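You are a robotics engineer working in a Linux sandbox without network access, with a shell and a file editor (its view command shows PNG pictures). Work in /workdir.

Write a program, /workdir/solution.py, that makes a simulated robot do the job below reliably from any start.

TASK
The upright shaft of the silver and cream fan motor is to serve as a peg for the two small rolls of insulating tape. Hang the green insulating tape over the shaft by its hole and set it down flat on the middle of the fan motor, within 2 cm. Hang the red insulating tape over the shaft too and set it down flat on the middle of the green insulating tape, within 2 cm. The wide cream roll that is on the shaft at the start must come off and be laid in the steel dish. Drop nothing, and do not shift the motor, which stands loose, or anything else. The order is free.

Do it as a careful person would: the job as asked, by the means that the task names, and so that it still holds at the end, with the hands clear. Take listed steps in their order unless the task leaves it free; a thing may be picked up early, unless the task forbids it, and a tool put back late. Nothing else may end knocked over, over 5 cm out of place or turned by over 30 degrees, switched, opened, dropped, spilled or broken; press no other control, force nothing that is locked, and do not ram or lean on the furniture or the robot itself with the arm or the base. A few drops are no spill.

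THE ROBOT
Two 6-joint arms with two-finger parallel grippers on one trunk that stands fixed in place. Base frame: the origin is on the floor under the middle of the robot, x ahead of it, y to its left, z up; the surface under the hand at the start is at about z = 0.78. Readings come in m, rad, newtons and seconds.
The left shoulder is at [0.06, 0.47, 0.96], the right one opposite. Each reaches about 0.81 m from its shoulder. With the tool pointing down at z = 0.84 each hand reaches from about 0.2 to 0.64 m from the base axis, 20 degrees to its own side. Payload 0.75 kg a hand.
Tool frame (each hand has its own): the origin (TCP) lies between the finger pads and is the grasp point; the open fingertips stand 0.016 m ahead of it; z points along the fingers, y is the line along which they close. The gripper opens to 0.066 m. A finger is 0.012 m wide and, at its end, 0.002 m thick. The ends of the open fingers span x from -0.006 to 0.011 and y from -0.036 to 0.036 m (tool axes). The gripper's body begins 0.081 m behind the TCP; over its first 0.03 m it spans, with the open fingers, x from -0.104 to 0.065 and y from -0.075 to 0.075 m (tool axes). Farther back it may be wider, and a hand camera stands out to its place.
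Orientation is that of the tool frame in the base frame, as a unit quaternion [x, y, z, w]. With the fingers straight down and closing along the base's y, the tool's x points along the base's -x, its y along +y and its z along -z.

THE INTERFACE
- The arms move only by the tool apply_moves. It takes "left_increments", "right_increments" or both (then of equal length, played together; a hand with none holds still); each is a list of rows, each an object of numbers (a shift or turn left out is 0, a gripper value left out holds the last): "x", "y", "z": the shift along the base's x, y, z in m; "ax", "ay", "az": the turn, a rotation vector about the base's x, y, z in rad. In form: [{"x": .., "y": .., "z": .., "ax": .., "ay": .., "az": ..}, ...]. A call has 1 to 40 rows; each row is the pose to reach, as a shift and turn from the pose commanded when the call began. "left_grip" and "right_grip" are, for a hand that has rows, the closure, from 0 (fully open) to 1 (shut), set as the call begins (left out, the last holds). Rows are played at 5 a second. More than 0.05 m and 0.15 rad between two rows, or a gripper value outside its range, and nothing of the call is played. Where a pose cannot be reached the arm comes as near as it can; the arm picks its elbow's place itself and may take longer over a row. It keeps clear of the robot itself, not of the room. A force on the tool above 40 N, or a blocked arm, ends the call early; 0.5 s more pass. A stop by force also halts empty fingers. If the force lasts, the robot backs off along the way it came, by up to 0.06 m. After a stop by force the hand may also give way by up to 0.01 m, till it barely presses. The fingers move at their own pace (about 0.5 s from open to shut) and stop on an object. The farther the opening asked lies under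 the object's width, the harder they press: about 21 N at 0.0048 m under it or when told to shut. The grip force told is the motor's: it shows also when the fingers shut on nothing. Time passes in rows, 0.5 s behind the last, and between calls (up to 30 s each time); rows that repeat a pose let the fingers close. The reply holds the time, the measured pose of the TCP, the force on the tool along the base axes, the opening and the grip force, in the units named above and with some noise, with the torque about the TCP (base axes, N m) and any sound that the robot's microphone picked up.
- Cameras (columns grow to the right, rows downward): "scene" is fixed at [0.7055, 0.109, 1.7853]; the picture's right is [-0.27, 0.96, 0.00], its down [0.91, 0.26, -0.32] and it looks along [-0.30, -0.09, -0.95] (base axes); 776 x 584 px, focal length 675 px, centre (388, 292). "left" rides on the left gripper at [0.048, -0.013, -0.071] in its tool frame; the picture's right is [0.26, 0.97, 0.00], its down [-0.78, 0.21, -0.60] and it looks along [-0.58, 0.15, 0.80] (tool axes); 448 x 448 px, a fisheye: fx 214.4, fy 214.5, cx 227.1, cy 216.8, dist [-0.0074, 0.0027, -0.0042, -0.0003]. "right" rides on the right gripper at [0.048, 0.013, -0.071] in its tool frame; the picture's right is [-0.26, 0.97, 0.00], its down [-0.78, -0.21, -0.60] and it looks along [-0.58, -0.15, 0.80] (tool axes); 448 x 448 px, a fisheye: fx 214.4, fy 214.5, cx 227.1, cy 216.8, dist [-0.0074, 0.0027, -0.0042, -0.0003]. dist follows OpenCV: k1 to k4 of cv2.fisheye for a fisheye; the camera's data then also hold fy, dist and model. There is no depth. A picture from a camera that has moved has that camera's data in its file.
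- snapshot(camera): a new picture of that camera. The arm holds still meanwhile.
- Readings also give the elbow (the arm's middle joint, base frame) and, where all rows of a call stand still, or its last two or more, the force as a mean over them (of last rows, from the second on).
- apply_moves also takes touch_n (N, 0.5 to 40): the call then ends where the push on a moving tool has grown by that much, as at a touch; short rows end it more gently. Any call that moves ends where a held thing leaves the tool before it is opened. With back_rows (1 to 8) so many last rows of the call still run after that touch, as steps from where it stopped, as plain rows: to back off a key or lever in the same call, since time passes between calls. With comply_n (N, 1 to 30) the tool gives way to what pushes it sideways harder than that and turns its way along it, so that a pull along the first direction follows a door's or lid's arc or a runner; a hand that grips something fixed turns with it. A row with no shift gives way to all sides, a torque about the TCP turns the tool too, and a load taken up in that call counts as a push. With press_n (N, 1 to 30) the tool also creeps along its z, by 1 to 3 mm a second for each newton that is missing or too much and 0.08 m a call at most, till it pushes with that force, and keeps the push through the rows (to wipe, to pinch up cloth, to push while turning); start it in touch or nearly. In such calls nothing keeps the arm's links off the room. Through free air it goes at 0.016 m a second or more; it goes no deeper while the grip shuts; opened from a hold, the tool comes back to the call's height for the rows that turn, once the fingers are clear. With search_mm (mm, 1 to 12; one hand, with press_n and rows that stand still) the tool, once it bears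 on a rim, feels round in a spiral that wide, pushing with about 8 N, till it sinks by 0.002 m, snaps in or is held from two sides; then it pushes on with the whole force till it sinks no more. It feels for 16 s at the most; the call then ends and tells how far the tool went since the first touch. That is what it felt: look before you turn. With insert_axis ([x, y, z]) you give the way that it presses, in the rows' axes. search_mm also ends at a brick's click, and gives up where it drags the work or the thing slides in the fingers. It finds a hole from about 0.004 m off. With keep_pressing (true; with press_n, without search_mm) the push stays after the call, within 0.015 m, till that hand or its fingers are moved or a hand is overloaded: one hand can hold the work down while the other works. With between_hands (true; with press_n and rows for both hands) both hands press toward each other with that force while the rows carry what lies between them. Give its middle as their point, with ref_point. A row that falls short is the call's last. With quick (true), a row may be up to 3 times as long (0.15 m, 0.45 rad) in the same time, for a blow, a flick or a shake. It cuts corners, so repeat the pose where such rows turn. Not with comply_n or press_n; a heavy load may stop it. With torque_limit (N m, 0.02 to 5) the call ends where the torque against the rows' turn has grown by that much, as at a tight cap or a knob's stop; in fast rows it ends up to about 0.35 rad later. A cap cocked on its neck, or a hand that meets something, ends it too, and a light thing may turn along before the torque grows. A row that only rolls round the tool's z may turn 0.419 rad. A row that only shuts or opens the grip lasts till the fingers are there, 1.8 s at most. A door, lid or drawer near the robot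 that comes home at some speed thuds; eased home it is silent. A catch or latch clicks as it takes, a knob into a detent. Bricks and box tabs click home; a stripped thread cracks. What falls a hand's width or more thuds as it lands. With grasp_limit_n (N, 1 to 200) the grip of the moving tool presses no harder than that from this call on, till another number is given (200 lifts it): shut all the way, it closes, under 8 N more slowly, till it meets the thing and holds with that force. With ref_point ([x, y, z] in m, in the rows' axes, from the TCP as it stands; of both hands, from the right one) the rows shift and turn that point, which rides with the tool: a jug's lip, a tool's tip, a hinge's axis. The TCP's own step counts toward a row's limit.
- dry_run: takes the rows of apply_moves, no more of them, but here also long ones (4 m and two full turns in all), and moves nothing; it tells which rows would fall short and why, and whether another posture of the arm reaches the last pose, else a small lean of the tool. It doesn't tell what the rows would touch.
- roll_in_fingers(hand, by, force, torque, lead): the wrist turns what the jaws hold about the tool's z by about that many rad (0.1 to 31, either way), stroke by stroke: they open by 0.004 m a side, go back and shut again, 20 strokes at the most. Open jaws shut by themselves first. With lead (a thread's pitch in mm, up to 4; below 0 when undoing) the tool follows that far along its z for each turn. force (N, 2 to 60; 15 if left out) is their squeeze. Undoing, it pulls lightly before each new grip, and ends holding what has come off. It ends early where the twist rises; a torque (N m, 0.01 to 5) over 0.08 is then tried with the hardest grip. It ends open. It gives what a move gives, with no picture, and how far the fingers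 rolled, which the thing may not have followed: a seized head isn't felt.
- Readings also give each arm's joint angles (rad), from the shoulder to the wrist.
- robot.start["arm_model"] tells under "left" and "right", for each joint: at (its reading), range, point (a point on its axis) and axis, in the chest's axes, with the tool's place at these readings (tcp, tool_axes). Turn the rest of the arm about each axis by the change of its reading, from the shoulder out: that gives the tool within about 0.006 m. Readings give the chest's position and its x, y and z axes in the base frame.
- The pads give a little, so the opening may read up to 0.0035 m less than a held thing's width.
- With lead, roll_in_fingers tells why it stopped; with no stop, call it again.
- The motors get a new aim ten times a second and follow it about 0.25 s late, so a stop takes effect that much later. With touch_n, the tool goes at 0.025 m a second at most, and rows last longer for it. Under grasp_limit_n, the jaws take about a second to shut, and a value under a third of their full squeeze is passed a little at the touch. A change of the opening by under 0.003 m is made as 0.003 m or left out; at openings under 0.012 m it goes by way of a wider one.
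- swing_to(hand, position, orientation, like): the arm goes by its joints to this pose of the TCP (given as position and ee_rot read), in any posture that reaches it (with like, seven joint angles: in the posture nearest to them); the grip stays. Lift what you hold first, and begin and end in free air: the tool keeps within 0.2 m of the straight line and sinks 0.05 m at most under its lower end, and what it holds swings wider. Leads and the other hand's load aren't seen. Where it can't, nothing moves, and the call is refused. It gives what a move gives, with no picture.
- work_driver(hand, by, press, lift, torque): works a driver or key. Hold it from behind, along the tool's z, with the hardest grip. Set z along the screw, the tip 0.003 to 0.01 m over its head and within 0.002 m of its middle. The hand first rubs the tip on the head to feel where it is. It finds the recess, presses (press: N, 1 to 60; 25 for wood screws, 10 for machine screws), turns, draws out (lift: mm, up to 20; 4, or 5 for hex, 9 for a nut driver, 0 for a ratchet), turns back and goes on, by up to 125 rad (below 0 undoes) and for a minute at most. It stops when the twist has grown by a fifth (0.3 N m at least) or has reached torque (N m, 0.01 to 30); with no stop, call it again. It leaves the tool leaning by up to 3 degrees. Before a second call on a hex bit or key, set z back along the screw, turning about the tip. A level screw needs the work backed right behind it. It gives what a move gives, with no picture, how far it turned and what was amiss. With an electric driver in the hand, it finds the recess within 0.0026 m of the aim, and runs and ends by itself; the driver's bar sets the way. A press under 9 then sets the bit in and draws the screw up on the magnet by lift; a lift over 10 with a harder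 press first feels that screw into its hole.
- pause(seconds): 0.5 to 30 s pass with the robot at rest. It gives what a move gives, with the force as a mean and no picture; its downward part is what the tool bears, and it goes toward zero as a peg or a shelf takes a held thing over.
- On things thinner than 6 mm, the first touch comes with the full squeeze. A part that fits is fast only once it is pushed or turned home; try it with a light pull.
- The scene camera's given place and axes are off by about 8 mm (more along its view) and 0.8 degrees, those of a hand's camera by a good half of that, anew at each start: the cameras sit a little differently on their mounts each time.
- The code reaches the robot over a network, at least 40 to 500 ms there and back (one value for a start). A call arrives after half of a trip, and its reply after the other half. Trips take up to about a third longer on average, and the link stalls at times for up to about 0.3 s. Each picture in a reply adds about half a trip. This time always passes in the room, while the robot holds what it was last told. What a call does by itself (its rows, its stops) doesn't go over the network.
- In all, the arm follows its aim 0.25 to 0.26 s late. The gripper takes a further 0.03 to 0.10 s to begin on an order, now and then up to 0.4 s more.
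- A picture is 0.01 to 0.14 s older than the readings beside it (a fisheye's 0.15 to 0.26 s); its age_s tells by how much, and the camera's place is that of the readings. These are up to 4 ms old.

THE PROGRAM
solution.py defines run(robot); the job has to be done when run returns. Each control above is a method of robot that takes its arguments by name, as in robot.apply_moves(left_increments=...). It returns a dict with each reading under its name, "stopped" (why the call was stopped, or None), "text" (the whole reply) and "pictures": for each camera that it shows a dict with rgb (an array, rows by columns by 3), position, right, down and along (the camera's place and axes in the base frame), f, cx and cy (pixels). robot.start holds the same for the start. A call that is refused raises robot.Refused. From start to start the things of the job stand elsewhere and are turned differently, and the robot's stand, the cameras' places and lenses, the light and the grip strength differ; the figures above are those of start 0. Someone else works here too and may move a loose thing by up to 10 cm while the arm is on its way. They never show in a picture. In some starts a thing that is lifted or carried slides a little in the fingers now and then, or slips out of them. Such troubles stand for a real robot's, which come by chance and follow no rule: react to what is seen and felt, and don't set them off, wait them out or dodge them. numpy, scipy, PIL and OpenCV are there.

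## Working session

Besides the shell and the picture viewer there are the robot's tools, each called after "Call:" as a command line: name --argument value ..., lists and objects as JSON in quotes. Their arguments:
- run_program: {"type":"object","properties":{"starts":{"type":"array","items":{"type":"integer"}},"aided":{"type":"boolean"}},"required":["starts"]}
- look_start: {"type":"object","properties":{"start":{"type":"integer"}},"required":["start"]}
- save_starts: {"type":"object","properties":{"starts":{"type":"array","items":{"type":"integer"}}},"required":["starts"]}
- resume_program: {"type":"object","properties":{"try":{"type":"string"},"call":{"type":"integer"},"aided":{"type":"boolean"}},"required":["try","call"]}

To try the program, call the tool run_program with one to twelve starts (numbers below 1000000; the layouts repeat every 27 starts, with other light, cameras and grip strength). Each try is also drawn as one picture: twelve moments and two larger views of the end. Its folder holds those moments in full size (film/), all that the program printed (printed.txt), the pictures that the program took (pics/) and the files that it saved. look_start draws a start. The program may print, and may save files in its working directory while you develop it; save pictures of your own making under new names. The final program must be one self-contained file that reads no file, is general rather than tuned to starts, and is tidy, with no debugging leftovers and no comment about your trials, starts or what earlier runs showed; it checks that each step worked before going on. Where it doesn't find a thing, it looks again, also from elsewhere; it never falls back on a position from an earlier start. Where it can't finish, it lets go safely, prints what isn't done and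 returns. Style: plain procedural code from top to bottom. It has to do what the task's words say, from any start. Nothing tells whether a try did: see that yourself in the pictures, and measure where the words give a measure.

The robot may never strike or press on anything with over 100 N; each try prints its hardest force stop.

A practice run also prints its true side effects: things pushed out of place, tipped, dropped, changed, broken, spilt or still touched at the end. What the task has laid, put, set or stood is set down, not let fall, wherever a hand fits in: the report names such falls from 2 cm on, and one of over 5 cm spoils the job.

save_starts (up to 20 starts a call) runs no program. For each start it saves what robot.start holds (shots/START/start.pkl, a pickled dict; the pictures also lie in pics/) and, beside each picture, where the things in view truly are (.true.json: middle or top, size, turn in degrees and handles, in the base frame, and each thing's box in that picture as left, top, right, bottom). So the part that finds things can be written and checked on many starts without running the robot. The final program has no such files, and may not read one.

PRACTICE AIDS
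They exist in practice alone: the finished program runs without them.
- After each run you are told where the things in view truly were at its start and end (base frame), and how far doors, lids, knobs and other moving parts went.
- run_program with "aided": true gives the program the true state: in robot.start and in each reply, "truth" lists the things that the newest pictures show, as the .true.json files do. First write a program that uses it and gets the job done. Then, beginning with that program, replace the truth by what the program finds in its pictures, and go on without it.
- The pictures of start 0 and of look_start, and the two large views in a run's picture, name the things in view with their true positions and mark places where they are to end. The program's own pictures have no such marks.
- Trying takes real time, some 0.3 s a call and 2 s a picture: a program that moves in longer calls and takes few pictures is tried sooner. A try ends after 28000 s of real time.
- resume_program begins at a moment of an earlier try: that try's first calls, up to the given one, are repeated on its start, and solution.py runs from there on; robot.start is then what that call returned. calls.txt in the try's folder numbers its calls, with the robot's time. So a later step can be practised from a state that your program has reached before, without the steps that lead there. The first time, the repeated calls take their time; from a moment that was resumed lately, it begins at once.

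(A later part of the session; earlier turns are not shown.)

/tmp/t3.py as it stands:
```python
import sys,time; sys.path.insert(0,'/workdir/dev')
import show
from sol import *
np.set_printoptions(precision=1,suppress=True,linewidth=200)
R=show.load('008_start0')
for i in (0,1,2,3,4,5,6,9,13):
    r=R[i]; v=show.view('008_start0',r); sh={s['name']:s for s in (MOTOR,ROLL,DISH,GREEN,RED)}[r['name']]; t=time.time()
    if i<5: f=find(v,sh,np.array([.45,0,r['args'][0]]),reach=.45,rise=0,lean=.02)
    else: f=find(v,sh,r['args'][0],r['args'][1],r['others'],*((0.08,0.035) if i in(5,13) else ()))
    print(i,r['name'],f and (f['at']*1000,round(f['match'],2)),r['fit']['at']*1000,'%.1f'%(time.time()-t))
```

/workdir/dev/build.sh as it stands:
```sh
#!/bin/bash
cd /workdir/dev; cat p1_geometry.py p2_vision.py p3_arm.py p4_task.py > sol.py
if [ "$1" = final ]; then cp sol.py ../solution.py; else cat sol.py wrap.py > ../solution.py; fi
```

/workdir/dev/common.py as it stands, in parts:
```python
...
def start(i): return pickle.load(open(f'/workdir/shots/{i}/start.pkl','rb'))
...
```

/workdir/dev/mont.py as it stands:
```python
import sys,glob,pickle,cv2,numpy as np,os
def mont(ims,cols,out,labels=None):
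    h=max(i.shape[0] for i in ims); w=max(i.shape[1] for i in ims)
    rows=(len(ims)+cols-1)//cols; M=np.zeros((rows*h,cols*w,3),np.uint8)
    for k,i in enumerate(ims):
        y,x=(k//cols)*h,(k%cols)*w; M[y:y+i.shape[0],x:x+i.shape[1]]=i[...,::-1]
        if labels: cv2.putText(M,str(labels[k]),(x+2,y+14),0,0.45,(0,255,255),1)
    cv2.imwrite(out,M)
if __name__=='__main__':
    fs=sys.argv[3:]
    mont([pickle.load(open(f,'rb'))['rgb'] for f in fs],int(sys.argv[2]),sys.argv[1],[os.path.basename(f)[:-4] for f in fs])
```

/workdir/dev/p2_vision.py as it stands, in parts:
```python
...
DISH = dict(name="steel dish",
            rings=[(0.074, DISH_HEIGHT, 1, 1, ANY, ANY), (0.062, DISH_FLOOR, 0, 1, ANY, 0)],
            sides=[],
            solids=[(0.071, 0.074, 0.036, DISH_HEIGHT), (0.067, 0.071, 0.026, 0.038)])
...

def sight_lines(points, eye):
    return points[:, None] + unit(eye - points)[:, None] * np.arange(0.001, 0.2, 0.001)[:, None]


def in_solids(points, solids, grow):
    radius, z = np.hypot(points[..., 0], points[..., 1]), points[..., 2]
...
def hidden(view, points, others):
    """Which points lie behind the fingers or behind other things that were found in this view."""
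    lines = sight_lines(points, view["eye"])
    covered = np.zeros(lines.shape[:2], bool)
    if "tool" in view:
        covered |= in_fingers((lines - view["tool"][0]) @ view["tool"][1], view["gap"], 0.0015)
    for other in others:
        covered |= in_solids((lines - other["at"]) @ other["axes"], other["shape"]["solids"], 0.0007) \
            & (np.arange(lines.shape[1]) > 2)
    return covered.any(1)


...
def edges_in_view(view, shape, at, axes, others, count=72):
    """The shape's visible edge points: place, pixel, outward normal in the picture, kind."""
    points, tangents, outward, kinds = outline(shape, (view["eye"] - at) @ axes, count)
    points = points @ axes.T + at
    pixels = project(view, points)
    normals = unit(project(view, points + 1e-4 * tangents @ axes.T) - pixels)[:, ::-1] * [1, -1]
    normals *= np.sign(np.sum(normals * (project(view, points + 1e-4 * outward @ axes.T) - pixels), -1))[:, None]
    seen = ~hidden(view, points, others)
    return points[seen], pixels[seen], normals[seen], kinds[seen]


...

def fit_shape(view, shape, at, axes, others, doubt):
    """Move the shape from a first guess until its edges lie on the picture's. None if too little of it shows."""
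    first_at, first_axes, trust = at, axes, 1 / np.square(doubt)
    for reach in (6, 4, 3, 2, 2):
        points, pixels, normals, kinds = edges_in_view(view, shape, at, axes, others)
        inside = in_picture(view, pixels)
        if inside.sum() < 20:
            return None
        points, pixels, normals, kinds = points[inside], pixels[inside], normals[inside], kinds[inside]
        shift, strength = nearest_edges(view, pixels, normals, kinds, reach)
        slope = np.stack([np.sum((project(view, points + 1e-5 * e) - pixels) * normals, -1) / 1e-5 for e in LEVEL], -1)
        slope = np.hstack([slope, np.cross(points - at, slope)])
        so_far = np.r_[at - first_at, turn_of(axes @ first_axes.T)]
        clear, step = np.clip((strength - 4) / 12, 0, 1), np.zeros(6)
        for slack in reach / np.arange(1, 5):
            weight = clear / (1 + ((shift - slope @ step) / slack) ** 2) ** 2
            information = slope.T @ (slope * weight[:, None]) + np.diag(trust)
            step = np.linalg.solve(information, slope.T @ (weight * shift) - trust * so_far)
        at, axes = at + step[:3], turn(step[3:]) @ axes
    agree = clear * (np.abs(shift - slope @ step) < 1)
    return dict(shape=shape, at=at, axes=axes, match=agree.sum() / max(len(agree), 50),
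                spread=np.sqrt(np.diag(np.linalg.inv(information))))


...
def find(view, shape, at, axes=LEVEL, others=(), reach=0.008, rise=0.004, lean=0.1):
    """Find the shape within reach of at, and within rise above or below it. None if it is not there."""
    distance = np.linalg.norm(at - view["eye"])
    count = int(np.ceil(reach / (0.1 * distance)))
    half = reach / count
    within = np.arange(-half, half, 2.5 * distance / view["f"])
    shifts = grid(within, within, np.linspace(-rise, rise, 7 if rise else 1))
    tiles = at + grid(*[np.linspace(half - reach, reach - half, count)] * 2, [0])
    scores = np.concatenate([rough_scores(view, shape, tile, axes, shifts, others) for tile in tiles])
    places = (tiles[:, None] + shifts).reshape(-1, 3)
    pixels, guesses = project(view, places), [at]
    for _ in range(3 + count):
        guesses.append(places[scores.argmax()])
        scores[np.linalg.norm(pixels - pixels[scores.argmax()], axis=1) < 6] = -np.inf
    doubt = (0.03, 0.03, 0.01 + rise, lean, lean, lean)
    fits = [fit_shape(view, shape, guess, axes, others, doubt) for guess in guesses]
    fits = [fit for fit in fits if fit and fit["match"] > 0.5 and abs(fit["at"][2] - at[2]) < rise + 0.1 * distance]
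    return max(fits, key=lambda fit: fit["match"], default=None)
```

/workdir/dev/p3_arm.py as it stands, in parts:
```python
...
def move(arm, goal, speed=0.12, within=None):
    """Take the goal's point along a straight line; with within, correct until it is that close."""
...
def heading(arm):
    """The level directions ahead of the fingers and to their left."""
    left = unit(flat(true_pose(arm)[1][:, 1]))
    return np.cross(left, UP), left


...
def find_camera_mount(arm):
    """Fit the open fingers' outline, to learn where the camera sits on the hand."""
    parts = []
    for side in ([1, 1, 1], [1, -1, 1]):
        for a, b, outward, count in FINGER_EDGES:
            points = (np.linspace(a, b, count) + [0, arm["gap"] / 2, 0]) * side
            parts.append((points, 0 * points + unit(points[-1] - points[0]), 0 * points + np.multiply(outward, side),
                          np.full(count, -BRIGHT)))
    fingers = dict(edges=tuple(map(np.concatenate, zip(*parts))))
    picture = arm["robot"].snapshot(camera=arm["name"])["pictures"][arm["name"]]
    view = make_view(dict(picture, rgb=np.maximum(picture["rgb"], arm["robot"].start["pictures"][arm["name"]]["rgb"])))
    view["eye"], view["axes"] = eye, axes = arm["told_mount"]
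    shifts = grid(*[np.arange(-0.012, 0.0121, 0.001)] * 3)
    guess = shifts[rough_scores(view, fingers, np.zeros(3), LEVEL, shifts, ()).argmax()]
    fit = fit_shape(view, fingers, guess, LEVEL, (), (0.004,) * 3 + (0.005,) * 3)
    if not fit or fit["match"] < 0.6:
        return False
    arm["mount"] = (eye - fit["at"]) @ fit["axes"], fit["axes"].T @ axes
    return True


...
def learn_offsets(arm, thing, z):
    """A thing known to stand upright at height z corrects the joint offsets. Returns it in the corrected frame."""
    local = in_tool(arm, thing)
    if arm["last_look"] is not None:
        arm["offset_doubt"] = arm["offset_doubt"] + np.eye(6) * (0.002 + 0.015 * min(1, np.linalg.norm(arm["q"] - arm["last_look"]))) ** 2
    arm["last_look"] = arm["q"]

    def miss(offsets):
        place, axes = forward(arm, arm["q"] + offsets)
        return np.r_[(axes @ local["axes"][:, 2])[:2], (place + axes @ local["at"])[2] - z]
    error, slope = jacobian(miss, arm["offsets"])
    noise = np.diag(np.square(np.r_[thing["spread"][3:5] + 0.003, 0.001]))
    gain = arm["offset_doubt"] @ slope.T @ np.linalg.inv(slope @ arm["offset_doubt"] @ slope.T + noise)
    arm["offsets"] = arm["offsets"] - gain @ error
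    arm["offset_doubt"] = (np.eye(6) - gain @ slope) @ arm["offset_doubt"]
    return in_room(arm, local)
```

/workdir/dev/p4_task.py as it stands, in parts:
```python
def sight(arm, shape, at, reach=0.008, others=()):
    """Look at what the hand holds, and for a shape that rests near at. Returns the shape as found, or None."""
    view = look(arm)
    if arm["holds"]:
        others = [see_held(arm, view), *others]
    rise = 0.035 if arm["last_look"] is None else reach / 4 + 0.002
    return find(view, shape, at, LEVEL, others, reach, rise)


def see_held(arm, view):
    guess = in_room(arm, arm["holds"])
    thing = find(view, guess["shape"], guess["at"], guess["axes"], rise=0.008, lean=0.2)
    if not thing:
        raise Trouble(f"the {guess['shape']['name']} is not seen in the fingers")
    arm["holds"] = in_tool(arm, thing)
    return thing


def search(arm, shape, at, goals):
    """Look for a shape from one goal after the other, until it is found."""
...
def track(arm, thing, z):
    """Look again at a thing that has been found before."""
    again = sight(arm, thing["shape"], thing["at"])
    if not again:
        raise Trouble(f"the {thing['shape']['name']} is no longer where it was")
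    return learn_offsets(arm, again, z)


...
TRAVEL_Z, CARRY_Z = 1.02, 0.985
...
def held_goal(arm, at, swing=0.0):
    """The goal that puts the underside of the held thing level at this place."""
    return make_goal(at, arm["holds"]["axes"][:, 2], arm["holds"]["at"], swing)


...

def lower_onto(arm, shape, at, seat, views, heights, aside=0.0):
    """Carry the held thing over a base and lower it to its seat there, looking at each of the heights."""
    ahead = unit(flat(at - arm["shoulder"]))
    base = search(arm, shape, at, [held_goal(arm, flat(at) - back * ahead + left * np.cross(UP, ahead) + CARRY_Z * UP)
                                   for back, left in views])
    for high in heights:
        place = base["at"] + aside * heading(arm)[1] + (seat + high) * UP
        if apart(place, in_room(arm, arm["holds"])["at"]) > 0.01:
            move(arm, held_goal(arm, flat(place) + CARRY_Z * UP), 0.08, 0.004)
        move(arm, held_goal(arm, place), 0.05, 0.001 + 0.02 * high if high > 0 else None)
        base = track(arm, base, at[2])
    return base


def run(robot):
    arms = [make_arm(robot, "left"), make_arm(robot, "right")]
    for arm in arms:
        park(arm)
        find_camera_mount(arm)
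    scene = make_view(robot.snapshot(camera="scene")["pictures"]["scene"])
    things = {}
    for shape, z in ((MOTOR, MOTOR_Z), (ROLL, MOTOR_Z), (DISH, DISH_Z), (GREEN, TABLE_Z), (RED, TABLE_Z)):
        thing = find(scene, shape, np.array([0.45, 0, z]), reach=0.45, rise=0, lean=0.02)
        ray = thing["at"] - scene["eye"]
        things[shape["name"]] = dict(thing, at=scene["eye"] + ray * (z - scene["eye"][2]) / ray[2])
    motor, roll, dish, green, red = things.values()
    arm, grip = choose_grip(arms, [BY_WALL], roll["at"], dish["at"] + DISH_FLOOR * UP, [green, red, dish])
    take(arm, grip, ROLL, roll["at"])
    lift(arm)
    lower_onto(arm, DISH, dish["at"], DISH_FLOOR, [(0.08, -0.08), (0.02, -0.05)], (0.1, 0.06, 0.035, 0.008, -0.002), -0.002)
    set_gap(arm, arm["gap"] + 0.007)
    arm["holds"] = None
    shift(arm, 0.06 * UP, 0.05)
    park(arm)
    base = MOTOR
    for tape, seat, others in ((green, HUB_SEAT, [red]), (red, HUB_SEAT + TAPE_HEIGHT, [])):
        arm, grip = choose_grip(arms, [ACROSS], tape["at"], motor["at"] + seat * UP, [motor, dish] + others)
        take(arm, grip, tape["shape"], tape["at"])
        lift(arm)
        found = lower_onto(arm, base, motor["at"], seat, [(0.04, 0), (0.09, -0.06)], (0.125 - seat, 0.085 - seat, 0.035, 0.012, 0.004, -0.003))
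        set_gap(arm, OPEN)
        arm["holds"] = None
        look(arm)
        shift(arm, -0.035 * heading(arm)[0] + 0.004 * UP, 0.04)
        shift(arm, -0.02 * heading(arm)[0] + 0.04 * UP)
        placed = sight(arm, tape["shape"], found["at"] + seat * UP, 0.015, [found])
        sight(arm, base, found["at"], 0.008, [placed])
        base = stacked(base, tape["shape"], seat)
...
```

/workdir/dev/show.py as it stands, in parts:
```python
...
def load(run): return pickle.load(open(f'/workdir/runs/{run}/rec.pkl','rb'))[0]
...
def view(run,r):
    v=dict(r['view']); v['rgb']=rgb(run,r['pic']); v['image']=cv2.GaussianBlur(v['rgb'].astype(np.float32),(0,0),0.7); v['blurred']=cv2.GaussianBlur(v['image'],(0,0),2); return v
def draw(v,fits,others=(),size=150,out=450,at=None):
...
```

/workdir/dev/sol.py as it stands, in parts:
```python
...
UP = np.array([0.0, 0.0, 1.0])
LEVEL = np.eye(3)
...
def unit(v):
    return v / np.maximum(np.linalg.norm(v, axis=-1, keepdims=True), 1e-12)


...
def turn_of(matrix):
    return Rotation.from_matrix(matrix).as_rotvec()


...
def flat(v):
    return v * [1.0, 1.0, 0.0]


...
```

```bash
cd /workdir; grep -n "" runs/009_start0/log.txt | sed -n '30,48p' | cut -c1-200; python dev/show.py 009_start0 /tmp/a.png 3 13 15 17
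```

```text
30:  23   51.5 move l [472.3  50.7 985. ] miss [ 1.1 -0.5  1.2] [-0.2  0. ] n 1 q [0.71, 0.41, 1.26, 0.02, 0.99, -0.03]
31:  24   51.5   truth [('masking', (0.45, 0.051, 0.998), 0)]
32:  24   51.5   #11 find cream roll m0.83 at [473.5  49.3 986.9] tilt [-0.2 -0.1] sd [0.1 0.1 0.1 0.2 0.2] d [ 0.  0. -0.] tool [ 13.7 -46.6  24. ]
33:  26   56.8 move l [537.  253.8 985. ] miss [ 1.9 -1.1  2.9] [-0.8  0.4] n 2 q [0.33, 0.18, 1.61, 0.03, 0.86, -0.02]
34:  27   56.8   truth [('masking', (0.513, 0.252, 0.998), 1)]
35:  27   56.8   #12 find cream roll m0.86 at [539.  251.9 988.2] tilt [-0.7  0.4] sd [0.2 0.1 0.1 0.2 0.2] d [-0.  -0.1 -0. ] tool [ 13.7 -46.7  24. ]
36:  27   56.8   #13 find steel dish m0.63 at [644.6 305.7 784.6] tilt [-1.4 -0.5] sd [1.4 0.5 1.8 0.7 0.7] d [ 9.1 -3.6  2.6] tool [ 63.3  37.1 238.5]
37:  27   56.8      offsets [ 0.3  1.1 -1.9 -1.  -4.5 -1.2] -> [641.2 303.9 782. ] [-0.8 -0.3]
38:  29   62.3 move l [640.5 302.  985. ] miss [-0.6 -0.2  0.3] [ 0.2 -0.3] n 2 q [0.2, 0.47, 1.16, 0.02, 1.03, -0.03]
39:  30   65.1 move l [640.5 302.  896. ] miss [ 1.1 -0.8  0.7] [-0.2  0.5] n 1 q [0.2, 0.53, 1.37, 0.03, 0.75, -0.03]
40:  31   65.1   truth [('masking', (0.619, 0.301, 0.908), 5)]
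41:  31   65.1   #14 find cream roll m0.85 at [643.9 301.  895.6] tilt [-4.  -0.1] sd [0.2 0.1 0.1 0.8 0.2] d [ 2.   0.  -1.3] tool [ 12.8 -46.2  26.2]
42:  31   65.1   #15 find steel dish none d  tool 
43:  31   65.1 Traceback (most recent call last):
44:  File "solution.py", line 814, in run
45:    try: _run(_Robot(robot))
46:         ~~~~^^^^^^^^^^^^^^^
47:  File "solution.py", line 738, in run
48:    lower_onto(arm, DISH, dish["at"], DISH_FLOOR, [(0.08, -0.08), (0.02, -0.05)], (0.1, 0.06, 0.035, 0.008, -0.002), -0.002)Traceback (most recent call last):
  File "/workdir/dev/show.py", line 23, in <module>
    mont([draw(view(run,R[i]),[R[i]['fit']],R[i]['others'],at=None if R[i]['fit'] else R[i]['args'][0]) for i in ids],int(sys.argv[3]),sys.argv[2],['%d %s %.2f'%(i,R[i]['name'],R[i]['fit']['match'] if R[i]['fit'] else 0) for i in ids])
                        ~^^^
IndexError: list index out of range
```

View /tmp/a.png

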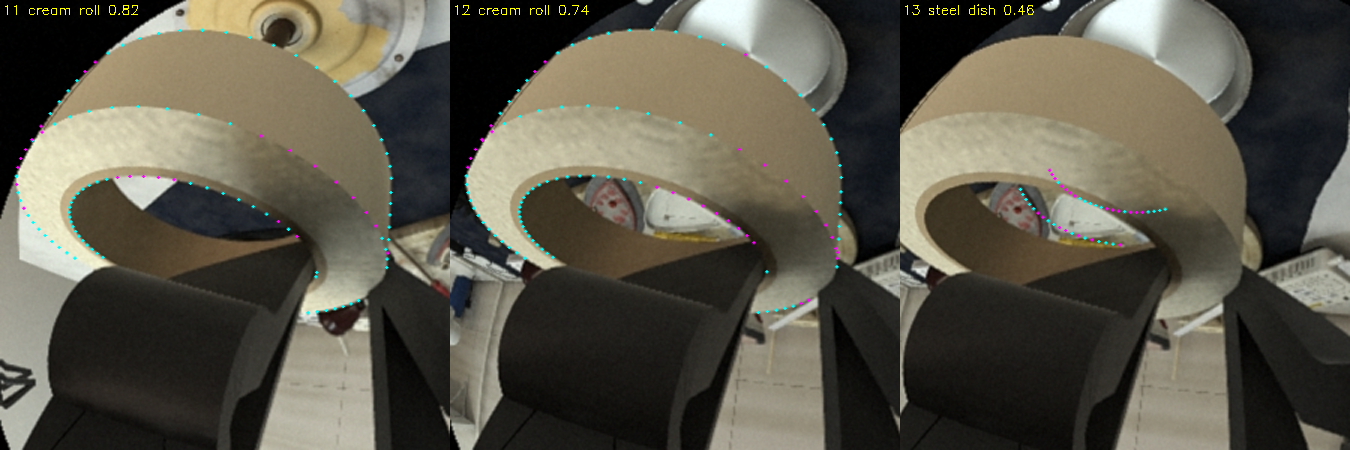

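```bash
cd /workdir; python - <<'E'
import sys; sys.path.insert(0,'dev')
import show; from sol import *; from mont import mont
run='009_start0'; R=show.load(run)
mont([show.draw(show.view(run,R[13]),[R[13]['fit']],R[13]['others'],224,660),show.draw(show.view(run,R[14]),[R[14]['fit']],(),224,660),show.draw(show.view(run,R[15]),[dict(shape=DISH,at=R[15]['args'][0],axes=LEVEL)],R[15]['others'],224,660)],3,'/tmp/a.png')
E
```

```text
(no output)
```

View /tmp/a.png

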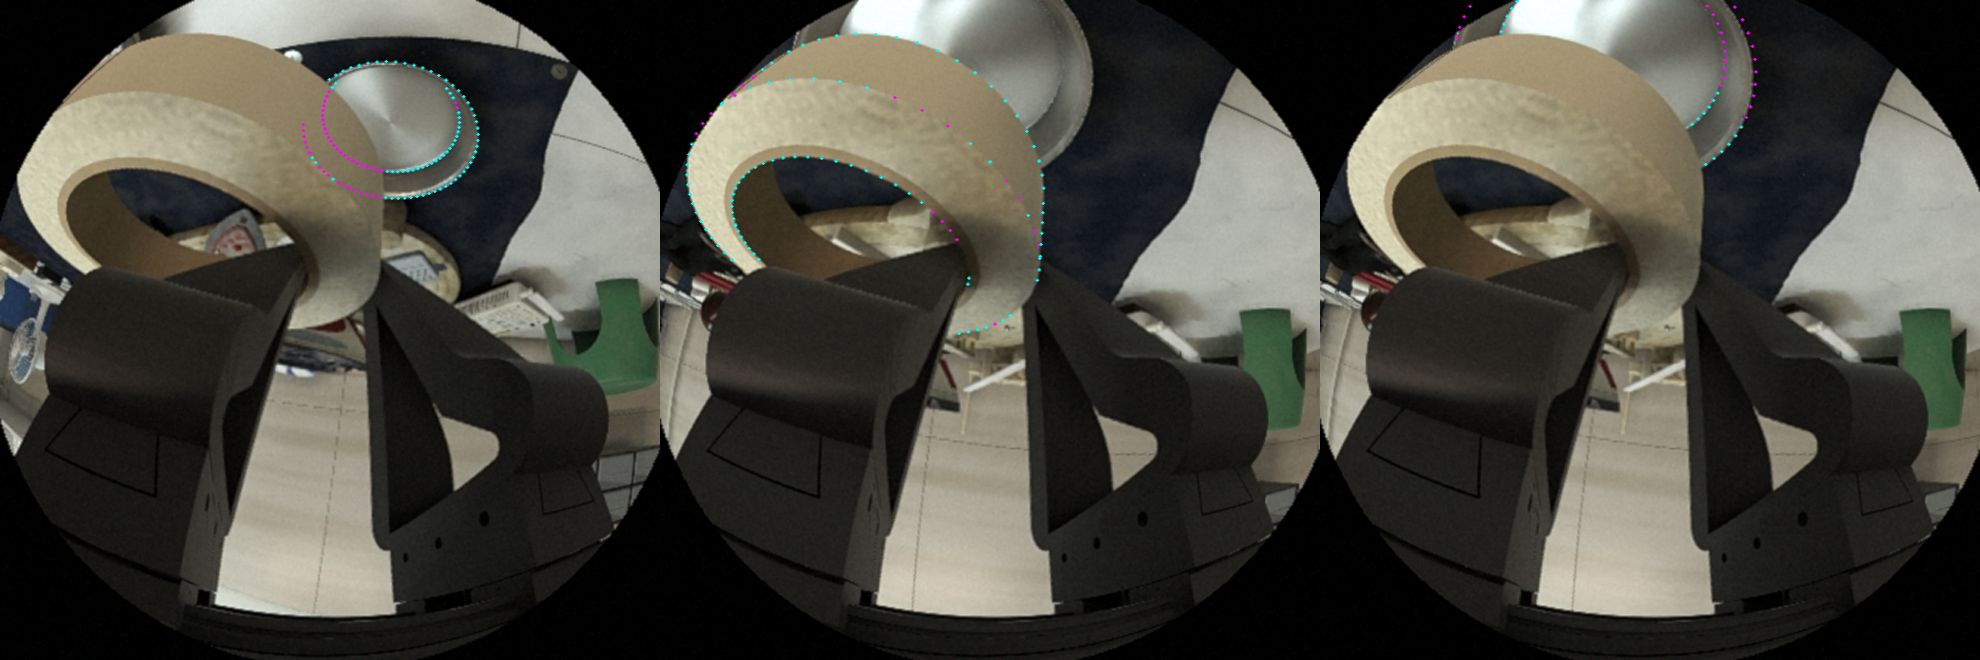

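```bash
cd /workdir/dev; python - <<'E'
s=open('p2_vision.py').read()
s=s.replace('''def sight_lines(points, eye):
    return points[:, None] + unit(eye - points)[:, None] * np.arange(0.001, 0.2, 0.001)[:, None]
''','''def sight_lines(points, eye):
    """Points on the way from each point to the eye, closest together at the start."""
    fractions = np.linspace(0.08, 1, 120) ** 2 * min(1, 0.35 / np.linalg.norm(points.mean(0) - eye))
    return points[:, None] + (eye - points)[:, None] * fractions[:, None]
''')
s=s.replace('''& (np.arange(lines.shape[1]) > 2)''','''& (np.arange(lines.shape[1]) > 10)''')
s=s.replace('''    points = points @ axes.T + at
    pixels''','''    points = points @ axes.T + at
    pixels''')
s=s.replace('''def fit_shape(view, shape, at, axes, others, doubt):
    """Move the shape from a first guess until its edges lie on the picture's. None if too little of it shows."""
    first_at, first_axes, trust = at, axes, 1 / np.square(doubt)
''','''def fit_shape(view, shape, at, expected_at, expected_axes, doubt, others):
    """Move the shape from at until its edges lie on the picture's. None if too little of it shows."""
    axes, trust = expected_axes, 1 / np.square(doubt)
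''')
s=s.replace("at - first_at, turn_of(axes @ first_axes.T)","at - expected_at, turn_of(axes @ expected_axes.T)")
s=s.replace("np.linspace(-rise, rise, 7 if rise else 1))","np.arange(-levels, levels + 1) * rise / max(levels, 1))")
s=s.replace("    half = reach / count\n","    half, levels = reach / count, int(rise / (0.04 * distance))\n")
s=s.replace('''    doubt = (0.03, 0.03, 0.01 + rise, lean, lean, lean)
    fits = [fit_shape(view, shape, guess, axes, others, doubt) for guess in guesses]
''','''    doubt = (reach / 2, reach / 2, rise / 2, lean, lean, lean)
    fits = [fit_shape(view, shape, guess, at, axes, doubt, others) for guess in guesses]
''')
s=s.replace("rise + 0.1 * distance]","1.5 * rise + 0.003]").replace("max(len(agree), 50)","max(len(agree), 40)")
open('p2_vision.py','w').write(s)
s=open('p3_arm.py').read()
s=s.replace("fit_shape(view, fingers, guess, LEVEL, (), (0.004,) * 3 + (0.005,) * 3)","fit_shape(view, fingers, guess, np.zeros(3), LEVEL, (0.005,) * 3 + (0.005,) * 3, ())")
s=s.replace('''np.r_[thing["spread"][3:5] + 0.003, 0.001]''','''np.r_[thing["spread"][3:5] + 0.003, thing["spread"][2] + 0.0007]''')
open('p3_arm.py','w').write(s)
s=open('p4_task.py').read()
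s=s.replace('''    rise = 0.035 if arm["last_look"] is None else reach / 4 + 0.002
    return find(view, shape, at, LEVEL, others, reach, rise)''','''    rise = 0.04 if arm["last_look"] is None else reach / 6 + 0.004
    return find(view, shape, at, LEVEL, others, reach, rise, 3 * rise)''')
s=s.replace("guess[\"axes\"], rise=0.008, lean=0.2)","guess[\"axes\"], reach=0.012, rise=0.01, lean=0.2)")
s=s.replace("reach=0.45, rise=0, lean=0.02","reach=0.45, rise=0.03, lean=0.02")
a=s.index('def lower_onto'); b=s.index('def run')
s=s[:a]+'''def lower_onto(arm, shape, at, seat, views, stations):
    """Carry the held thing over a base and lower it to its seat there, looking at each station."""
    ahead = unit(flat(at - arm["shoulder"]))
    base = search(arm, shape, at, [held_goal(arm, flat(at) - back * ahead + left * np.cross(UP, ahead) + CARRY_Z * UP)
                                   for back, left in views])
    for back, left, high in stations:
        ahead, side = heading(arm)
        place = base["at"] - back * ahead + left * side + (seat + high) * UP
        move(arm, held_goal(arm, place), 0.06, 0.001 + 0.02 * high if high > 0 else None)
        base = track(arm, base, at[2])
    return base


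'''+s[b:]
s=s.replace("(0.1, 0.06, 0.035, 0.008, -0.002), -0.002)","\n               [(0.05, -0.04, 0.1), (0.02, -0.015, 0.055), (0, -0.002, 0.035), (0, -0.002, 0.008), (0, -0.002, -0.002)])")
s=s.replace("(0.125 - seat, 0.085 - seat, 0.035, 0.012, 0.004, -0.003))","\n                           [(0, 0, high) for high in (0.125 - seat, 0.085 - seat, 0.035, 0.012, 0.004, -0.003)])")
open('p4_task.py','w').write(s)
E
./build.sh; sed -i 's/rise=0,/rise=0.03,/' /tmp/t3.py; python /tmp/t3.py; python - <<'E'
import sys; sys.path.insert(0,'/workdir/dev')
import show; from sol import *
run='009_start0'; R=show.load(run)
for i,a in ((13,(0.08,0.017,0.05)),(15,(0.008,0.0053,0.016))):
    r=R[i]; f=find(show.view(run,r),DISH,r['args'][0],LEVEL,r['others'],*a); print(f and (f['at'],f['match'],f['spread']))
E
```

```text
0 fan motor (array([462.5,  54.5, 858.2]), np.float32(0.77)) [462.2  54.4 857.3] 5.2
1 cream roll (array([464.3,  54.8, 862.2]), np.float32(0.81)) [464.1  54.7 861.5] 3.4
2 steel dish (array([637.2, 304.6, 805. ]), np.float32(0.8)) [637.1 305.  803.7] 2.0
3 green tape (array([ 436. , -262.1,  781.4]), np.float32(0.82)) [ 435.9 -262.2  781.1] 3.1
4 red tape (array([ 509. , -123.2,  765.7]), np.float32(0.82)) [ 509.9 -122.1  770.1] 2.9
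5 cream roll (array([445.3,  69.8, 833.6]), np.float32(0.84)) [445.3  69.8 833.6] 1.7
6 cream roll (array([472.6,  56.2, 853.8]), np.float32(0.9)) [472.6  56.2 853.9] 0.2
9 cream roll (array([475.7,  49.8, 852.3]), np.float32(0.86)) [475.7  49.8 852.3] 0.2
13 steel dish (array([647. , 302.8, 786.6]), np.float32(0.82)) [692.1 288.9 868.6] 0.6
(array([0.64456073, 0.30547898, 0.78493045]), np.float32(0.95943534), array([0.00166417, 0.00073868, 0.00234894, 0.01358789, 0.01282048,
       0.04998928]))
(array([0.64299833, 0.3027091 , 0.78276758]), np.float32(0.6538999), array([0.00124856, 0.00030989, 0.0014361 , 0.0134472 , 0.01345512,
       0.01599999]))
```

Call:
run_program --starts '[0]' --aided true

```text
start 0: the program ran to its end; ended at 214 s after 127 calls; force stops 0; side effects: insulating tape is still touched; picture: runs/010_start0/film.png
truly, at the start (base frame, m): masking tape middle [0.45, 0.05, 0.864], turned -90.0 degrees; screw dish top [0.621, 0.303, 0.796], turned 114.0 degrees; insulating tape middle [0.425, -0.264, 0.789], turned -132.0 degrees; ceiling fan motor middle [0.45, 0.05, 0.821], turned -90.0 degrees; insulating tape middle [0.5, -0.122, 0.789], turned -178.0 degrees; fan motor shaft middle [0.45, 0.05, 0.911], turned to -0.0 degrees (shut 0.0, open 360.0); steel parts dish middle [0.621, 0.303, 0.803], turned 114.0 degrees
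truly, at the end (base frame, m): masking tape middle [0.619, 0.302, 0.808], turned -68.0 degrees; screw dish top [0.621, 0.303, 0.796], turned 114.0 degrees; insulating tape middle [0.453, 0.051, 0.872], turned -110.0 degrees; ceiling fan motor middle [0.45, 0.05, 0.821], turned -90.0 degrees; insulating tape middle [0.454, 0.053, 0.902], turned -168.0 degrees; fan motor shaft middle [0.45, 0.05, 0.911], turned to 0.0 degrees (shut 0.0, open 360.0); steel parts dish middle [0.621, 0.303, 0.803], turned 114.0 degrees; iron soleplate middle [0.813, 0.065, 0.815], turned 147.0 degrees; black rag middle [0.776, -0.225, 0.799], its own corners [[0.762, -0.06, 0.785], [0.686, -0.375, 0.785], [0.806, -0.374, 0.785], [0.879, -0.082, 0.809]], 56% lying open
truly, parts that move: fan motor shaft turns from 0 (shut) to 360 (open) degrees: -0 at the start, -0 to -0 on the way, 0 at the end; test socket switch turns from -9 (shut) to 9 (open) degrees: -9 at the start, -9 to -9 on the way, -9 at the end; router supply switch turns from -9 (shut) to 9 (open) degrees: -9 at the start, -9 to -9 on the way, -9 at the end; bit case lid turns from 0 (shut) to 165 (open) degrees: -0 at the start, -0 to -0 on the way, -0 at the end; large fibre router front antenna turns from 4 (shut) to 95 (open) degrees: 4.4 at the start, 4.4 to 4.4 on the way, 4.4 at the end; pliers handle turns from 0 (shut) to 32 (open) degrees: 0 at the start, 0 to 0 on the way, 0 at the end
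EXC t[2])
  File "solution.py", line 584, in track
    raise Trouble(f"the {thing['shape']['name']} is no longer where it was")
<run_path>.Trouble: the fan motor with green tape is no longer where it was
```

```bash
cd /workdir; sed -n '33,$p' runs/010_start0/log.txt | grep -v offsets | cut -c1-170 | sed 's/  */ /g' | head -120
```

```text
 23 55.0 move l [537. 253.7 985. ] miss [ 0.1 -1. 7.7] [-0.9 0.5] n 1 q [0.33, 0.15, 1.64, 0.03, 0.82, -0.02]
 24 55.0 truth [('masking', (0.511, 0.253, 1.005), 2)]
 24 55.0 #12 find cream roll m0.83 at [537.5 251.7 994.6] tilt [-0.3 2.4] sd [0.2 0.1 0.1 0.2 0.5] d [ 0.2 -0.7 1.3] tool [ 13.6 -47.1 25.1]
 24 55.0 #13 find steel dish m0.99 at [644.5 304.5 785.2] tilt [-1.3 -0. ] sd [1.3 0.6 1.9 0.7 0.6] d [ 9. -4.7 3.2] tool [ 72.1 36.4 243.4]
 26 60.4 move l [580.1 285. 895.8] miss [ 0.4 -0.2 -0.9] [0. 0.2] n 2 q [0.25, 0.35, 1.67, 0.03, 0.6, -0.08]
 27 60.4 truth [('masking', (0.555, 0.284, 0.909), 1)]
 27 60.4 #14 find cream roll m0.78 at [580.8 283.7 895.5] tilt [-0.1 0.3] sd [0.2 0.1 0.1 0.2 0.2] d [-0. -0. -0.] tool [ 13.6 -47.2 25.1]
 27 60.4 #15 find steel dish m0.96 at [642.9 303.5 781.5] tilt [0.1 0.3] sd [1.1 0.2 0.9 0.4 0.5] d [ 1.7 -0.8 -0.2] tool [ 37.1 -13.9 149.9]
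 29 64.7 move l [619.2 296.4 851. ] miss [ 0.3 0.1 -0.1] [-0.1 0.1] n 2 q [0.22, 0.52, 1.56, 0.03, 0.55, -0.09]
 30 64.7 truth [('masking', (0.594, 0.296, 0.866), 1)]
 30 64.7 #16 find cream roll m0.76 at [619.7 296. 851.2] tilt [-0. 0.1] sd [0.2 0.1 0.1 0.2 0.2] d [-0.1 -0. -0.2] tool [ 13.7 -47.2 25.2]
 30 64.7 #17 find steel dish m0.81 at [644.2 304.1 780.7] tilt [0.2 0.3] sd [0.6 0.2 0.5 0.3 0.5] d [ 1.2 0.2 -1.3] tool [ 37.3 -36.1 95.7]
 31 67.1 move l [643.7 302.2 830.9] miss [-0.2 -0.5 -1.3] [ 0. -0.1] n 1 q [0.2, 0.62, 1.45, 0.02, 0.56, -0.08]
 32 67.1 truth [('masking', (0.619, 0.301, 0.844), 1)]
 32 67.1 #18 find cream roll m0.70 at [643.6 301.2 830.3] tilt [-0.1 -0.2] sd [0.2 0.1 0.2 0.2 0.3] d [ 0.1 -0. 0. ] tool [ 13.6 -47.2 25.3]
 32 67.1 #19 find steel dish m0.90 at [644.8 304.1 781.2] tilt [-0.2 -0.2] sd [1.1 0.2 0.9 0.5 0.5] d [ 0.5 0.1 -0.7] tool [ 41.4 -47. 65.9]
 39 76.5 move l [644. 302.1 803.8] miss [-0.7 0. -0.5] [0.1 0.1] n 7 q [0.2, 0.67, 1.46, 0.03, 0.5, -0.09]
 40 76.5 truth [('masking', (0.619, 0.302, 0.818), 1)]
 40 76.5 #20 find cream roll m0.86 at [643.3 301.5 803.6] tilt [ 0.2 -0. ] sd [0.2 0.1 0.2 0.2 0.2] d [-0.1 -0. -0.2] tool [ 13.8 -47.2 25.4]
 40 76.5 #21 find steel dish m0.73 at [643.9 303.6 781.4] tilt [0.3 0. ] sd [0.9 0.2 0.4 0.5 0.4] d [-0.6 -0.4 -0.4] tool [ 26.4 -46.3 43.7]
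 41 78.6 move l [643.9 301.6 793.9] miss [0.3 1.1 1.9] [-0.5 0.2] n 1 q [0.2, 0.68, 1.48, 0.03, 0.46, -0.08]
 42 78.6 truth [('masking', (0.619, 0.302, 0.809), 1)]
 42 78.6 #22 find cream roll m0.89 at [644.6 302.2 796.7] tilt [-0.5 0.2] sd [0.2 0.1 0.1 0.2 0.2] d [-0. -0. 0.2] tool [ 13.7 -47.2 25.2]
 42 78.6 #23 find steel dish m0.68 at [646.3 304. 782.2] tilt [0.2 0.8] sd [0.9 0.2 0.3 0.4 0.4] d [1.9 0.5 0.2] tool [ 21.2 -45.8 37.7]
 43 81.1 gap 0.024 -> 0.024
 44 83.5 move l [654.6 348.4 877.1] miss [-3. 0.4 -4.9] [1. 0.2] n 1 q [0.2, 0.59, 1.44, 0.03, 0.61, -0.08]
 45 86.2 move l [ 651.7 348.8 1000. ] miss [1.8 0.9 0.3] [-0. -0.1] n 1 q [0.2, 0.47, 1.2, 0.02, 0.97, -0.07]
 46 88.5 GRIP right {'lean': 40, 'swing': 0, 'beside': 0.0} cpu 0.2
 47 92.2 move r [ 435.6 -262.6 1020. ] miss [-1.2 1.8 0. ] [ 0. -0.1] n 1 q [0.51, -0.33, 2.18, 0.01, 0.59, -0.01]
 48 93.8 gap 0.066 -> 0.066
 49 96.2 move r [ 435.6 -262.6 894.5] miss [-1.5 -2.1 -0.7] [-0.2 0.1] n 1 q [0.5, -0.09, 2.44, -0.04, 0.1, 0.04]
 50 96.2 truth [('masking', (0.619, 0.302, 0.808), 0)]
 50 96.2 #24 find green tape m0.88 at [ 429.3 -259.7 781.5] tilt [-4.8 2.8] sd [0.5 0.4 0.5 0.9 0.7] d [-6.3 2.9 1.5] tool [ 39.6 7.5 123.5]
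 51 101.3 move r [ 419.6 -258.7 834.7] miss [ 2. 0.3 -0.6] [0. 0.1] n 1 q [0.53, 0.14, 2.47, -0.05, -0.19, -0.07]
 52 101.3 #25 find green tape m0.82 at [ 415.6 -250.5 780.9] tilt [-0.2 -0.6] sd [0.4 0.3 0.3 0.3 0.3] d [-4. 8.2 0.7] tool [12.3 10.3 69.3]
 53 103.9 move r [ 413.3 -249.8 796.5] miss [ 0.8 -0.5 0.1] [0.2 0.3] n 1 q [0.56, 0.29, 2.45, -0.03, -0.33, -0.07]
 54 103.9 #26 find green tape m0.78 at [ 417.7 -255.1 780.3] tilt [-0.6 0.6] sd [0.5 0.2 0.1 0.2 0.2] d [ 4.4 -5.4 0.3] tool [-7. -5.2 37.7]
 56 107.6 move r [ 416.8 -255.6 794.5] miss [0.5 0.1 0.6] [-0.4 -0. ] n 2 q [0.54, 0.34, 2.36, -0.05, -0.3, -0.07]
 57 107.6 truth [('insulat', (0.426, -0.262, 0.789), 0)]
 57 107.6 #27 find green tape m0.76 at [ 416.5 -253.9 780.8] tilt [-0. 0.4] sd [0.3 0.2 0.1 0.2 0.2] d [-0.2 1.6 0.8] tool [13.7 2.1 17.7]
 58 110.0 gap 0 -> 0.0597
 59 110.0 truth [('insulat', (0.427, -0.264, 0.79), 0)]
 59 110.0 #28 find green tape m0.71 at [ 419.7 -256.8 780.4] tilt [-0.1 0.4] sd [0.3 0.2 0.1 0.2 0.2] d [ 1. -2.4 0.2] tool [14. -0.3 17.1]
 60 112.3 move r [ 419.7 -256.8 820.4] miss [-0.1 0.3 0.5] [0.2 0. ] n 1 q [0.54, 0.21, 2.34, -0.09, -0.16, -0.02]
 61 112.3 truth [('insulat', (0.428, -0.264, 0.83), 0)]
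 61 112.3 #29 find green tape m0.75 at [ 419.9 -257. 821.3] tilt [ 0. -0.2] sd [0.2 0.2 0.1 0.2 0.2] d [-0.1 -0.3 0.3] tool [14. -0.5 16.8]
 62 116.5 move r [ 419.7 -256.8 985. ] miss [-1.1 2.7 -0.5] [-0.1 -0.7] n 1 q [0.54, -0.16, 2.12, -0.01, 0.44, -0.1]
 63 116.5 truth [('insulat', (0.428, -0.26, 0.991), 4)]
 63 116.5 #30 find green tape m0.73 at [ 416.9 -254.3 984. ] tilt [-1.9 -2.5] sd [0.2 0.1 0.1 0.5 0.5] d [-1.7 -0.7 -0.7] tool [15.8 -0.3 16.2]
 64 121.1 move r [436.5 22.3 985. ] miss [ 1.2 -1.1 -2.5] [0.1 0.3] n 1 q [0.92, 0.53, 1.14, -0.05, 0.77, -0.07]
 65 121.1 truth [('insulat', (0.452, 0.017, 0.988), 3)]
 65 121.1 #31 find green tape m0.74 at [439.1 21.4 981.3] tilt [-1.7 -1.8] sd [0.2 0.2 0.1 0.4 0.4] d [ 0.7 0.7 -1.4] tool [15.9 -0.4 17.9]
 65 121.1 #32 find fan motor m0.95 at [436.5 54.8 854.2] tilt [-0.4 -0.2] sd [0.2 0.3 0.6 0.4 0.3] d [-24.3 0.6 2.2] tool [ 73.6 22.3 133.8]
 66 125.3 move r [434.8 54.2 977. ] miss [-1.8 0.3 -1.2] [ 0.2 -0.4] n 1 q [0.95, 0.67, 0.9, -0.04, 0.91, -0.07]
 67 125.3 truth [('insulat', (0.449, 0.05, 0.984), 1)]
 67 125.3 #33 find green tape m0.74 at [433.8 54.5 975.6] tilt [ 0.2 -0.3] sd [0.2 0.2 0.1 0.2 0.3] d [ 0.1 0.1 -0.1] tool [15.8 -0.4 18.1]
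 67 125.3 #34 find fan motor m0.90 at [434.8 53.5 852.2] tilt [-0.1 0.1] sd [0.2 0.3 0.9 0.4 0.3] d [ 0. -0.7 0.2] tool [ 86.8 -2.9 118.9]
 70 130.5 move r [434.8 53.8 937. ] miss [-0.5 -0. -0.7] [0.2 0.3] n 3 q [0.95, 0.69, 1.0, -0.05, 0.81, -0.07]
 71 130.5 truth [('insulat', (0.45, 0.049, 0.945), 1)]
 71 130.5 #35 find green tape m0.76 at [434.8 53.5 936.6] tilt [0.3 0.3] sd [0.2 0.2 0.1 0.3 0.3] d [-0.1 -0.1 0.1] tool [15.8 -0.4 17.9]
 71 130.5 #36 find fan motor m0.90 at [435. 54.1 853.4] tilt [-0. 0.1] sd [0.2 0.2 0.5 0.4 0.3] d [0.3 0.3 1.3] tool [62.5 -0.4 86.9]
 72 133.6 move r [435.1 54.3 896.2] miss [ 0.9 -0.5 -0. ] [-0.1 0.5] n 1 q [0.95, 0.72, 1.08, -0.06, 0.7, -0.07]
 73 133.6 truth [('insulat', (0.451, 0.049, 0.906), 1)]
 73 133.6 #37 find green tape m0.69 at [436.2 53.7 895.9] tilt [0.1 0.2] sd [0.2 0.2 0.1 0.3 0.2] d [-0.2 0.1 0. ] tool [15.8 -0.2 17.9]
 73 133.6 #38 find fan motor m0.84 at [435.8 54.8 852.2] tilt [-0.1 -0. ] sd [0.1 0.2 0.3 0.3 0.2] d [0.7 0.6 0.1] tool [40.1 1. 54.3]
 80 143.4 move r [435.6 54.8 873. ] miss [0.5 0.1 0.8] [-0.1 0.1] n 7 q [0.95, 0.74, 1.11, -0.05, 0.63, -0.08]
 81 143.4 truth [('insulat', (0.451, 0.05, 0.885), 1)]
 81 143.4 #39 find green tape m0.65 at [436.6 55.2 874.7] tilt [-0.2 0.3] sd [0.2 0.2 0.1 0.3 0.4] d [-0. -0.1 0. ] tool [15.9 -0.3 17.8]
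 81 143.4 #40 find fan motor m0.78 at [436.1 55.4 853.3] tilt [0.1 0.4] sd [0.1 0.1 0.2 0.3 0.2] d [0.5 0.6 1.2] tool [28.2 0.4 35.3]
 88 152.8 move r [436.8 56.2 865.3] miss [-0.1 0.4 -0.6] [-0. -0.2] n 7 q [0.95, 0.75, 1.12, -0.05, 0.61, -0.07]
 89 152.8 truth [('insulat', (0.451, 0.051, 0.876), 1)]
 89 152.8 #41 find green tape m0.64 at [437.6 56.2 864.9] tilt [-0.1 -0.2] sd [0.2 0.2 0.1 0.3 0.3] d [ 0.1 -0. 0. ] tool [15.9 -0.3 17.8]
 89 152.8 #42 find fan motor m0.77 at [436.8 55.5 851.6] tilt [-0.1 -0. ] sd [0.2 0.2 0.2 0.2 0.2] d [-0. -0.7 -0.6] tool [24.4 -0.1 28. ]
 90 155.1 move r [436.6 55.4 857.9] miss [1.7 1.4 4.6] [-0.4 -0.3] n 1 q [0.95, 0.76, 1.12, -0.06, 0.6, -0.07]
 91 155.1 truth [('insulat', (0.453, 0.051, 0.873), 1)]
 91 155.1 #43 find green tape m0.64 at [439.1 56.8 862.1] tilt [-0.4 -0.3] sd [0.2 0.2 0.1 0.3 0.3] d [-0. 0. -0.] tool [15.9 -0.3 17.8]
 91 155.1 #44 find fan motor m0.79 at [436.6 55.7 851.7] tilt [0.1 0.1] sd [0.2 0.2 0.2 0.2 0.2] d [ 0.1 0.3 -0.3] tool [23.8 1.1 24.9]
 92 157.7 gap 0.066 -> 0.066
 93 157.7 truth [('insulat', (0.453, 0.051, 0.872), 0)]
 94 160.2 move r [420.5 31.3 881.2] miss [-1.4 0.1 -4.1] [0.3 0.1] n 1 q [0.95, 0.63, 1.35, -0.06, 0.5, -0.06]
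 95 161.8 move r [407.4 15.3 917.1] miss [-0.6 0.3 0. ] [0.1 0.1] n 1 q [0.96, 0.52, 1.41, -0.06, 0.56, -0.06]
 96 161.8 #45 find green tape m0.90 at [439.4 57.6 861.2] tilt [-0. -0.3] sd [0.4 0.4 0.3 0.4 0.4] d [2.6 1.7 0.2] tool [-7.4 -1.2 83.2]
 97 161.8 #46 find fan motor m0.76 at [436.8 56.1 851.6] tilt [0.3 0.3] sd [0.2 0.2 0.3 0.3 0.2] d [ 0. 0.3 -0.4] tool [ 0.2 0.1 89.6]
 98 165.4 move r [ 407.5 15.2 1000. ] miss [0.2 0.3 2. ] [-0.2 -0.1] n 1 q [0.95, 0.45, 1.24, -0.06, 0.8, -0.07]
 99 167.8 GRIP right {'lean': 40, 'swing': 0, 'beside': 0.0} cpu 0.2
 100 171.8 move r [ 511.7 -120. 1020. ] miss [-2.9 4.3 1. ] [ 0.1 -0.8] n 1 q [0.66, 0.13, 1.68, -0.02, 0.58, -0.12]
 101 173.4 gap 0.066 -> 0.066
 102 175.8 move r [ 511.7 -120. 894.5] miss [1.5 0.4 0.6] [-0. -0.2] n 1 q [0.66, 0.31, 1.88, -0.05, 0.21, -0.08]
 103 175.8 #47 find red tape m0.85 at [ 490.4 -115.3 776.8] tilt [-0.3 0.5] sd [0.4 0.4 0.5 0.6 0.7] d [-21.3 4.7 -3.2] tool [ 53.8 17.3 119.5]
 104 180.0 move r [ 491.4 -113.7 834.4] miss [-1.2 -1.1 1.6] [-0.1 0.2] n 1 q [0.7, 0.44, 1.93, -0.15, 0.04, 0.01]
 105 180.0 #48 find red tape m0.88 at [ 495.7 -117.2 780.3] tilt [-0.3 -0. ] sd [0.3 0.3 0.2 0.3 0.3] d [ 4.3 -3.5 0.3] tool [10.9 -4.6 73.3]
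 106 182.6 move r [ 495. -117.5 796.5] miss [ 0.6 0.3 -1.2] [-0. 0.2] n 1 q [0.69, 0.56, 1.89, -0.07, -0.04, -0.08]
 107 182.6 #49 find red tape m0.89 at [ 491.5 -113.3 780.7] tilt [ 0.2 -0.7] sd [0.3 0.2 0.1 0.2 0.2] d [-3.5 4.3 0.7] tool [-7.3 6.2 35.5]
 109 186.2 move r [ 490.7 -113.8 794.5] miss [ 0.3 0.7 -0.5] [ 0.2 -0.1] n 2 q [0.69, 0.62, 1.77, -0.01, 0.02, -0.12]
 110 186.2 truth [('insulat', (0.5, -0.118, 0.789), 0)]
 110 186.2 #50 find red tape m0.80 at [ 493.5 -115.1 780.2] tilt [0.2 0.3] sd [0.2 0.1 0.1 0.2 0.2] d [ 2.8 -1.3 0.2] tool [12.6 -2.7 18. ]
 111 188.5 gap 0 -> 0.06
 112 188.5 truth [('insulat', (0.499, -0.116, 0.79), 0)]
 112 188.5 #51 find red tape m0.78 at [ 493. -110.7 780.7] tilt [-0. -0.1] sd [0.2 0.2 0.1 0.3 0.2] d [-1.9 2.9 0.9] tool [13.1 -0.2 17.3]
 113 190.9 move r [ 493. -110.7 820.7] miss [-4.2 2.1 -1.4] [0.5 0.1] n 1 q [0.7, 0.53, 1.76, -0.01, 0.11, -0.12]
 114 190.9 truth [('insulat', (0.499, -0.117, 0.828), 0)]
 114 190.9 #52 find red tape m0.82 at [ 489.7 -109.3 819.6] tilt [0.7 0.1] sd [0.2 0.1 0.1 0.3 0.2] d [-0.1 -0.4 0.1] tool [13.2 -0.4 17.1]
 115 195.2 move r [ 493. -110.7 985. ] miss [ 2.3 -3.7 -0.1] [-0.8 0.3] n 1 q [0.7, 0.28, 1.56, -0.09, 0.54, -0.05]
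 116 195.2 truth [('insulat', (0.507, -0.123, 0.992), 1)]
 116 195.2 #53 find red tape m0.80 at [ 494.3 -115.6 985. ] tilt [-0.5 0.4] sd [0.2 0.1 0.1 0.2 0.2] d [-1.6 -1.1 -0.1] tool [14.7 -0.3 15.9]
 117 198.6 move r [436.5 22.3 985. ] miss [-0.4 0. -1. ] [-0.1 0.3] n 1 q [0.92, 0.49, 1.23, -0.07, 0.67, -0.08]
 118 198.6 truth [('insulat', (0.452, 0.016, 0.992), 1)]
 118 198.6 #54 find red tape m0.81 at [437. 22.5 983.8] tilt [0. 0.1] sd [0.2 0.2 0.1 0.2 0.2] d [ 0.4 0.2 -0.1] tool [14.5 -0.5 16.2]
 118 198.6 #55 find fan motor with green tape m0.67 at [436. 59.1 853.9] tilt [1.9 0.5] sd [0.2 0.3 0.4 0.3 0.3] d [-24.8 5. 1.9] tool [ 77.5 23.3 133.3]
 119 204.5 move r [446.7 58.1 977.4] miss [-0.5 -0.3 1.3] [-0.1 -0.1] n 1 q [0.95, 0.63, 1.0, -0.03, 0.78, -0.1]
 120 204.5 truth [('insulat', (0.455, 0.053, 0.988), 1)]
 120 204.5 #56 find red tape m0.75 at [447.4 58.1 978.2] tilt [-0.1 -0.2] sd [0.1 0.2 0.1 0.2 0.2] d [ 0.3 0.2 -0.1] tool [14.3 -0.6 16.6]
 120 204.5 #57 find fan motor with green tape m0.60 at [446.7 57.4 852.2] tilt [0.5 0.7] sd [0.2 0.3 0.5 0.3 0.3] d [-0. -0.7 -0.2] tool [ 97.5 0.4 111.1]
 121 207.8 move r [445.6 62.3 937.3] miss [ 0. 1. -0.4] [-0.2 -0.3] n 1 q [0.95, 0.66, 1.08, -0.04, 0.67, -0.09]
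 122 207.8 truth [('insulat', (0.455, 0.054, 0.947), 1)]
 122 207.8 #58 find red tape m0.76 at [446.2 63.3 936.5] tilt [-0.2 -0.2] sd [0.1 0.2 0.1 0.2 0.2] d [-0. -0.1 0. ] tool [14.4 -0.6 16.5]
 122 207.8 #59 find fan motor with green tape m0.67 at [445.1 62. 852.4] tilt [0.2 0.1] sd [0.2 0.2 0.3 0.3 0.2] d [-0.5 -0.3 0.1] tool [70.9 0.2 78.8]
 123 210.3 move r [445.3 62.5 915.1] miss [-1. 0.5 -1.3] [-0. 0.1] n 1 q [0.95, 0.68, 1.13, -0.05, 0.62, -0.08]
 124 210.3 truth [('insulat', (0.454, 0.053, 0.924), 1)]
 124 210.3 #60 find red tape m0.67 at [445.2 62.8 913.1] tilt [-0.1 0.3] sd [0.2 0.2 0.1 0.2 0.2] d [-0.1 0. 0. ] tool [14.4 -0.6 16.4]
```

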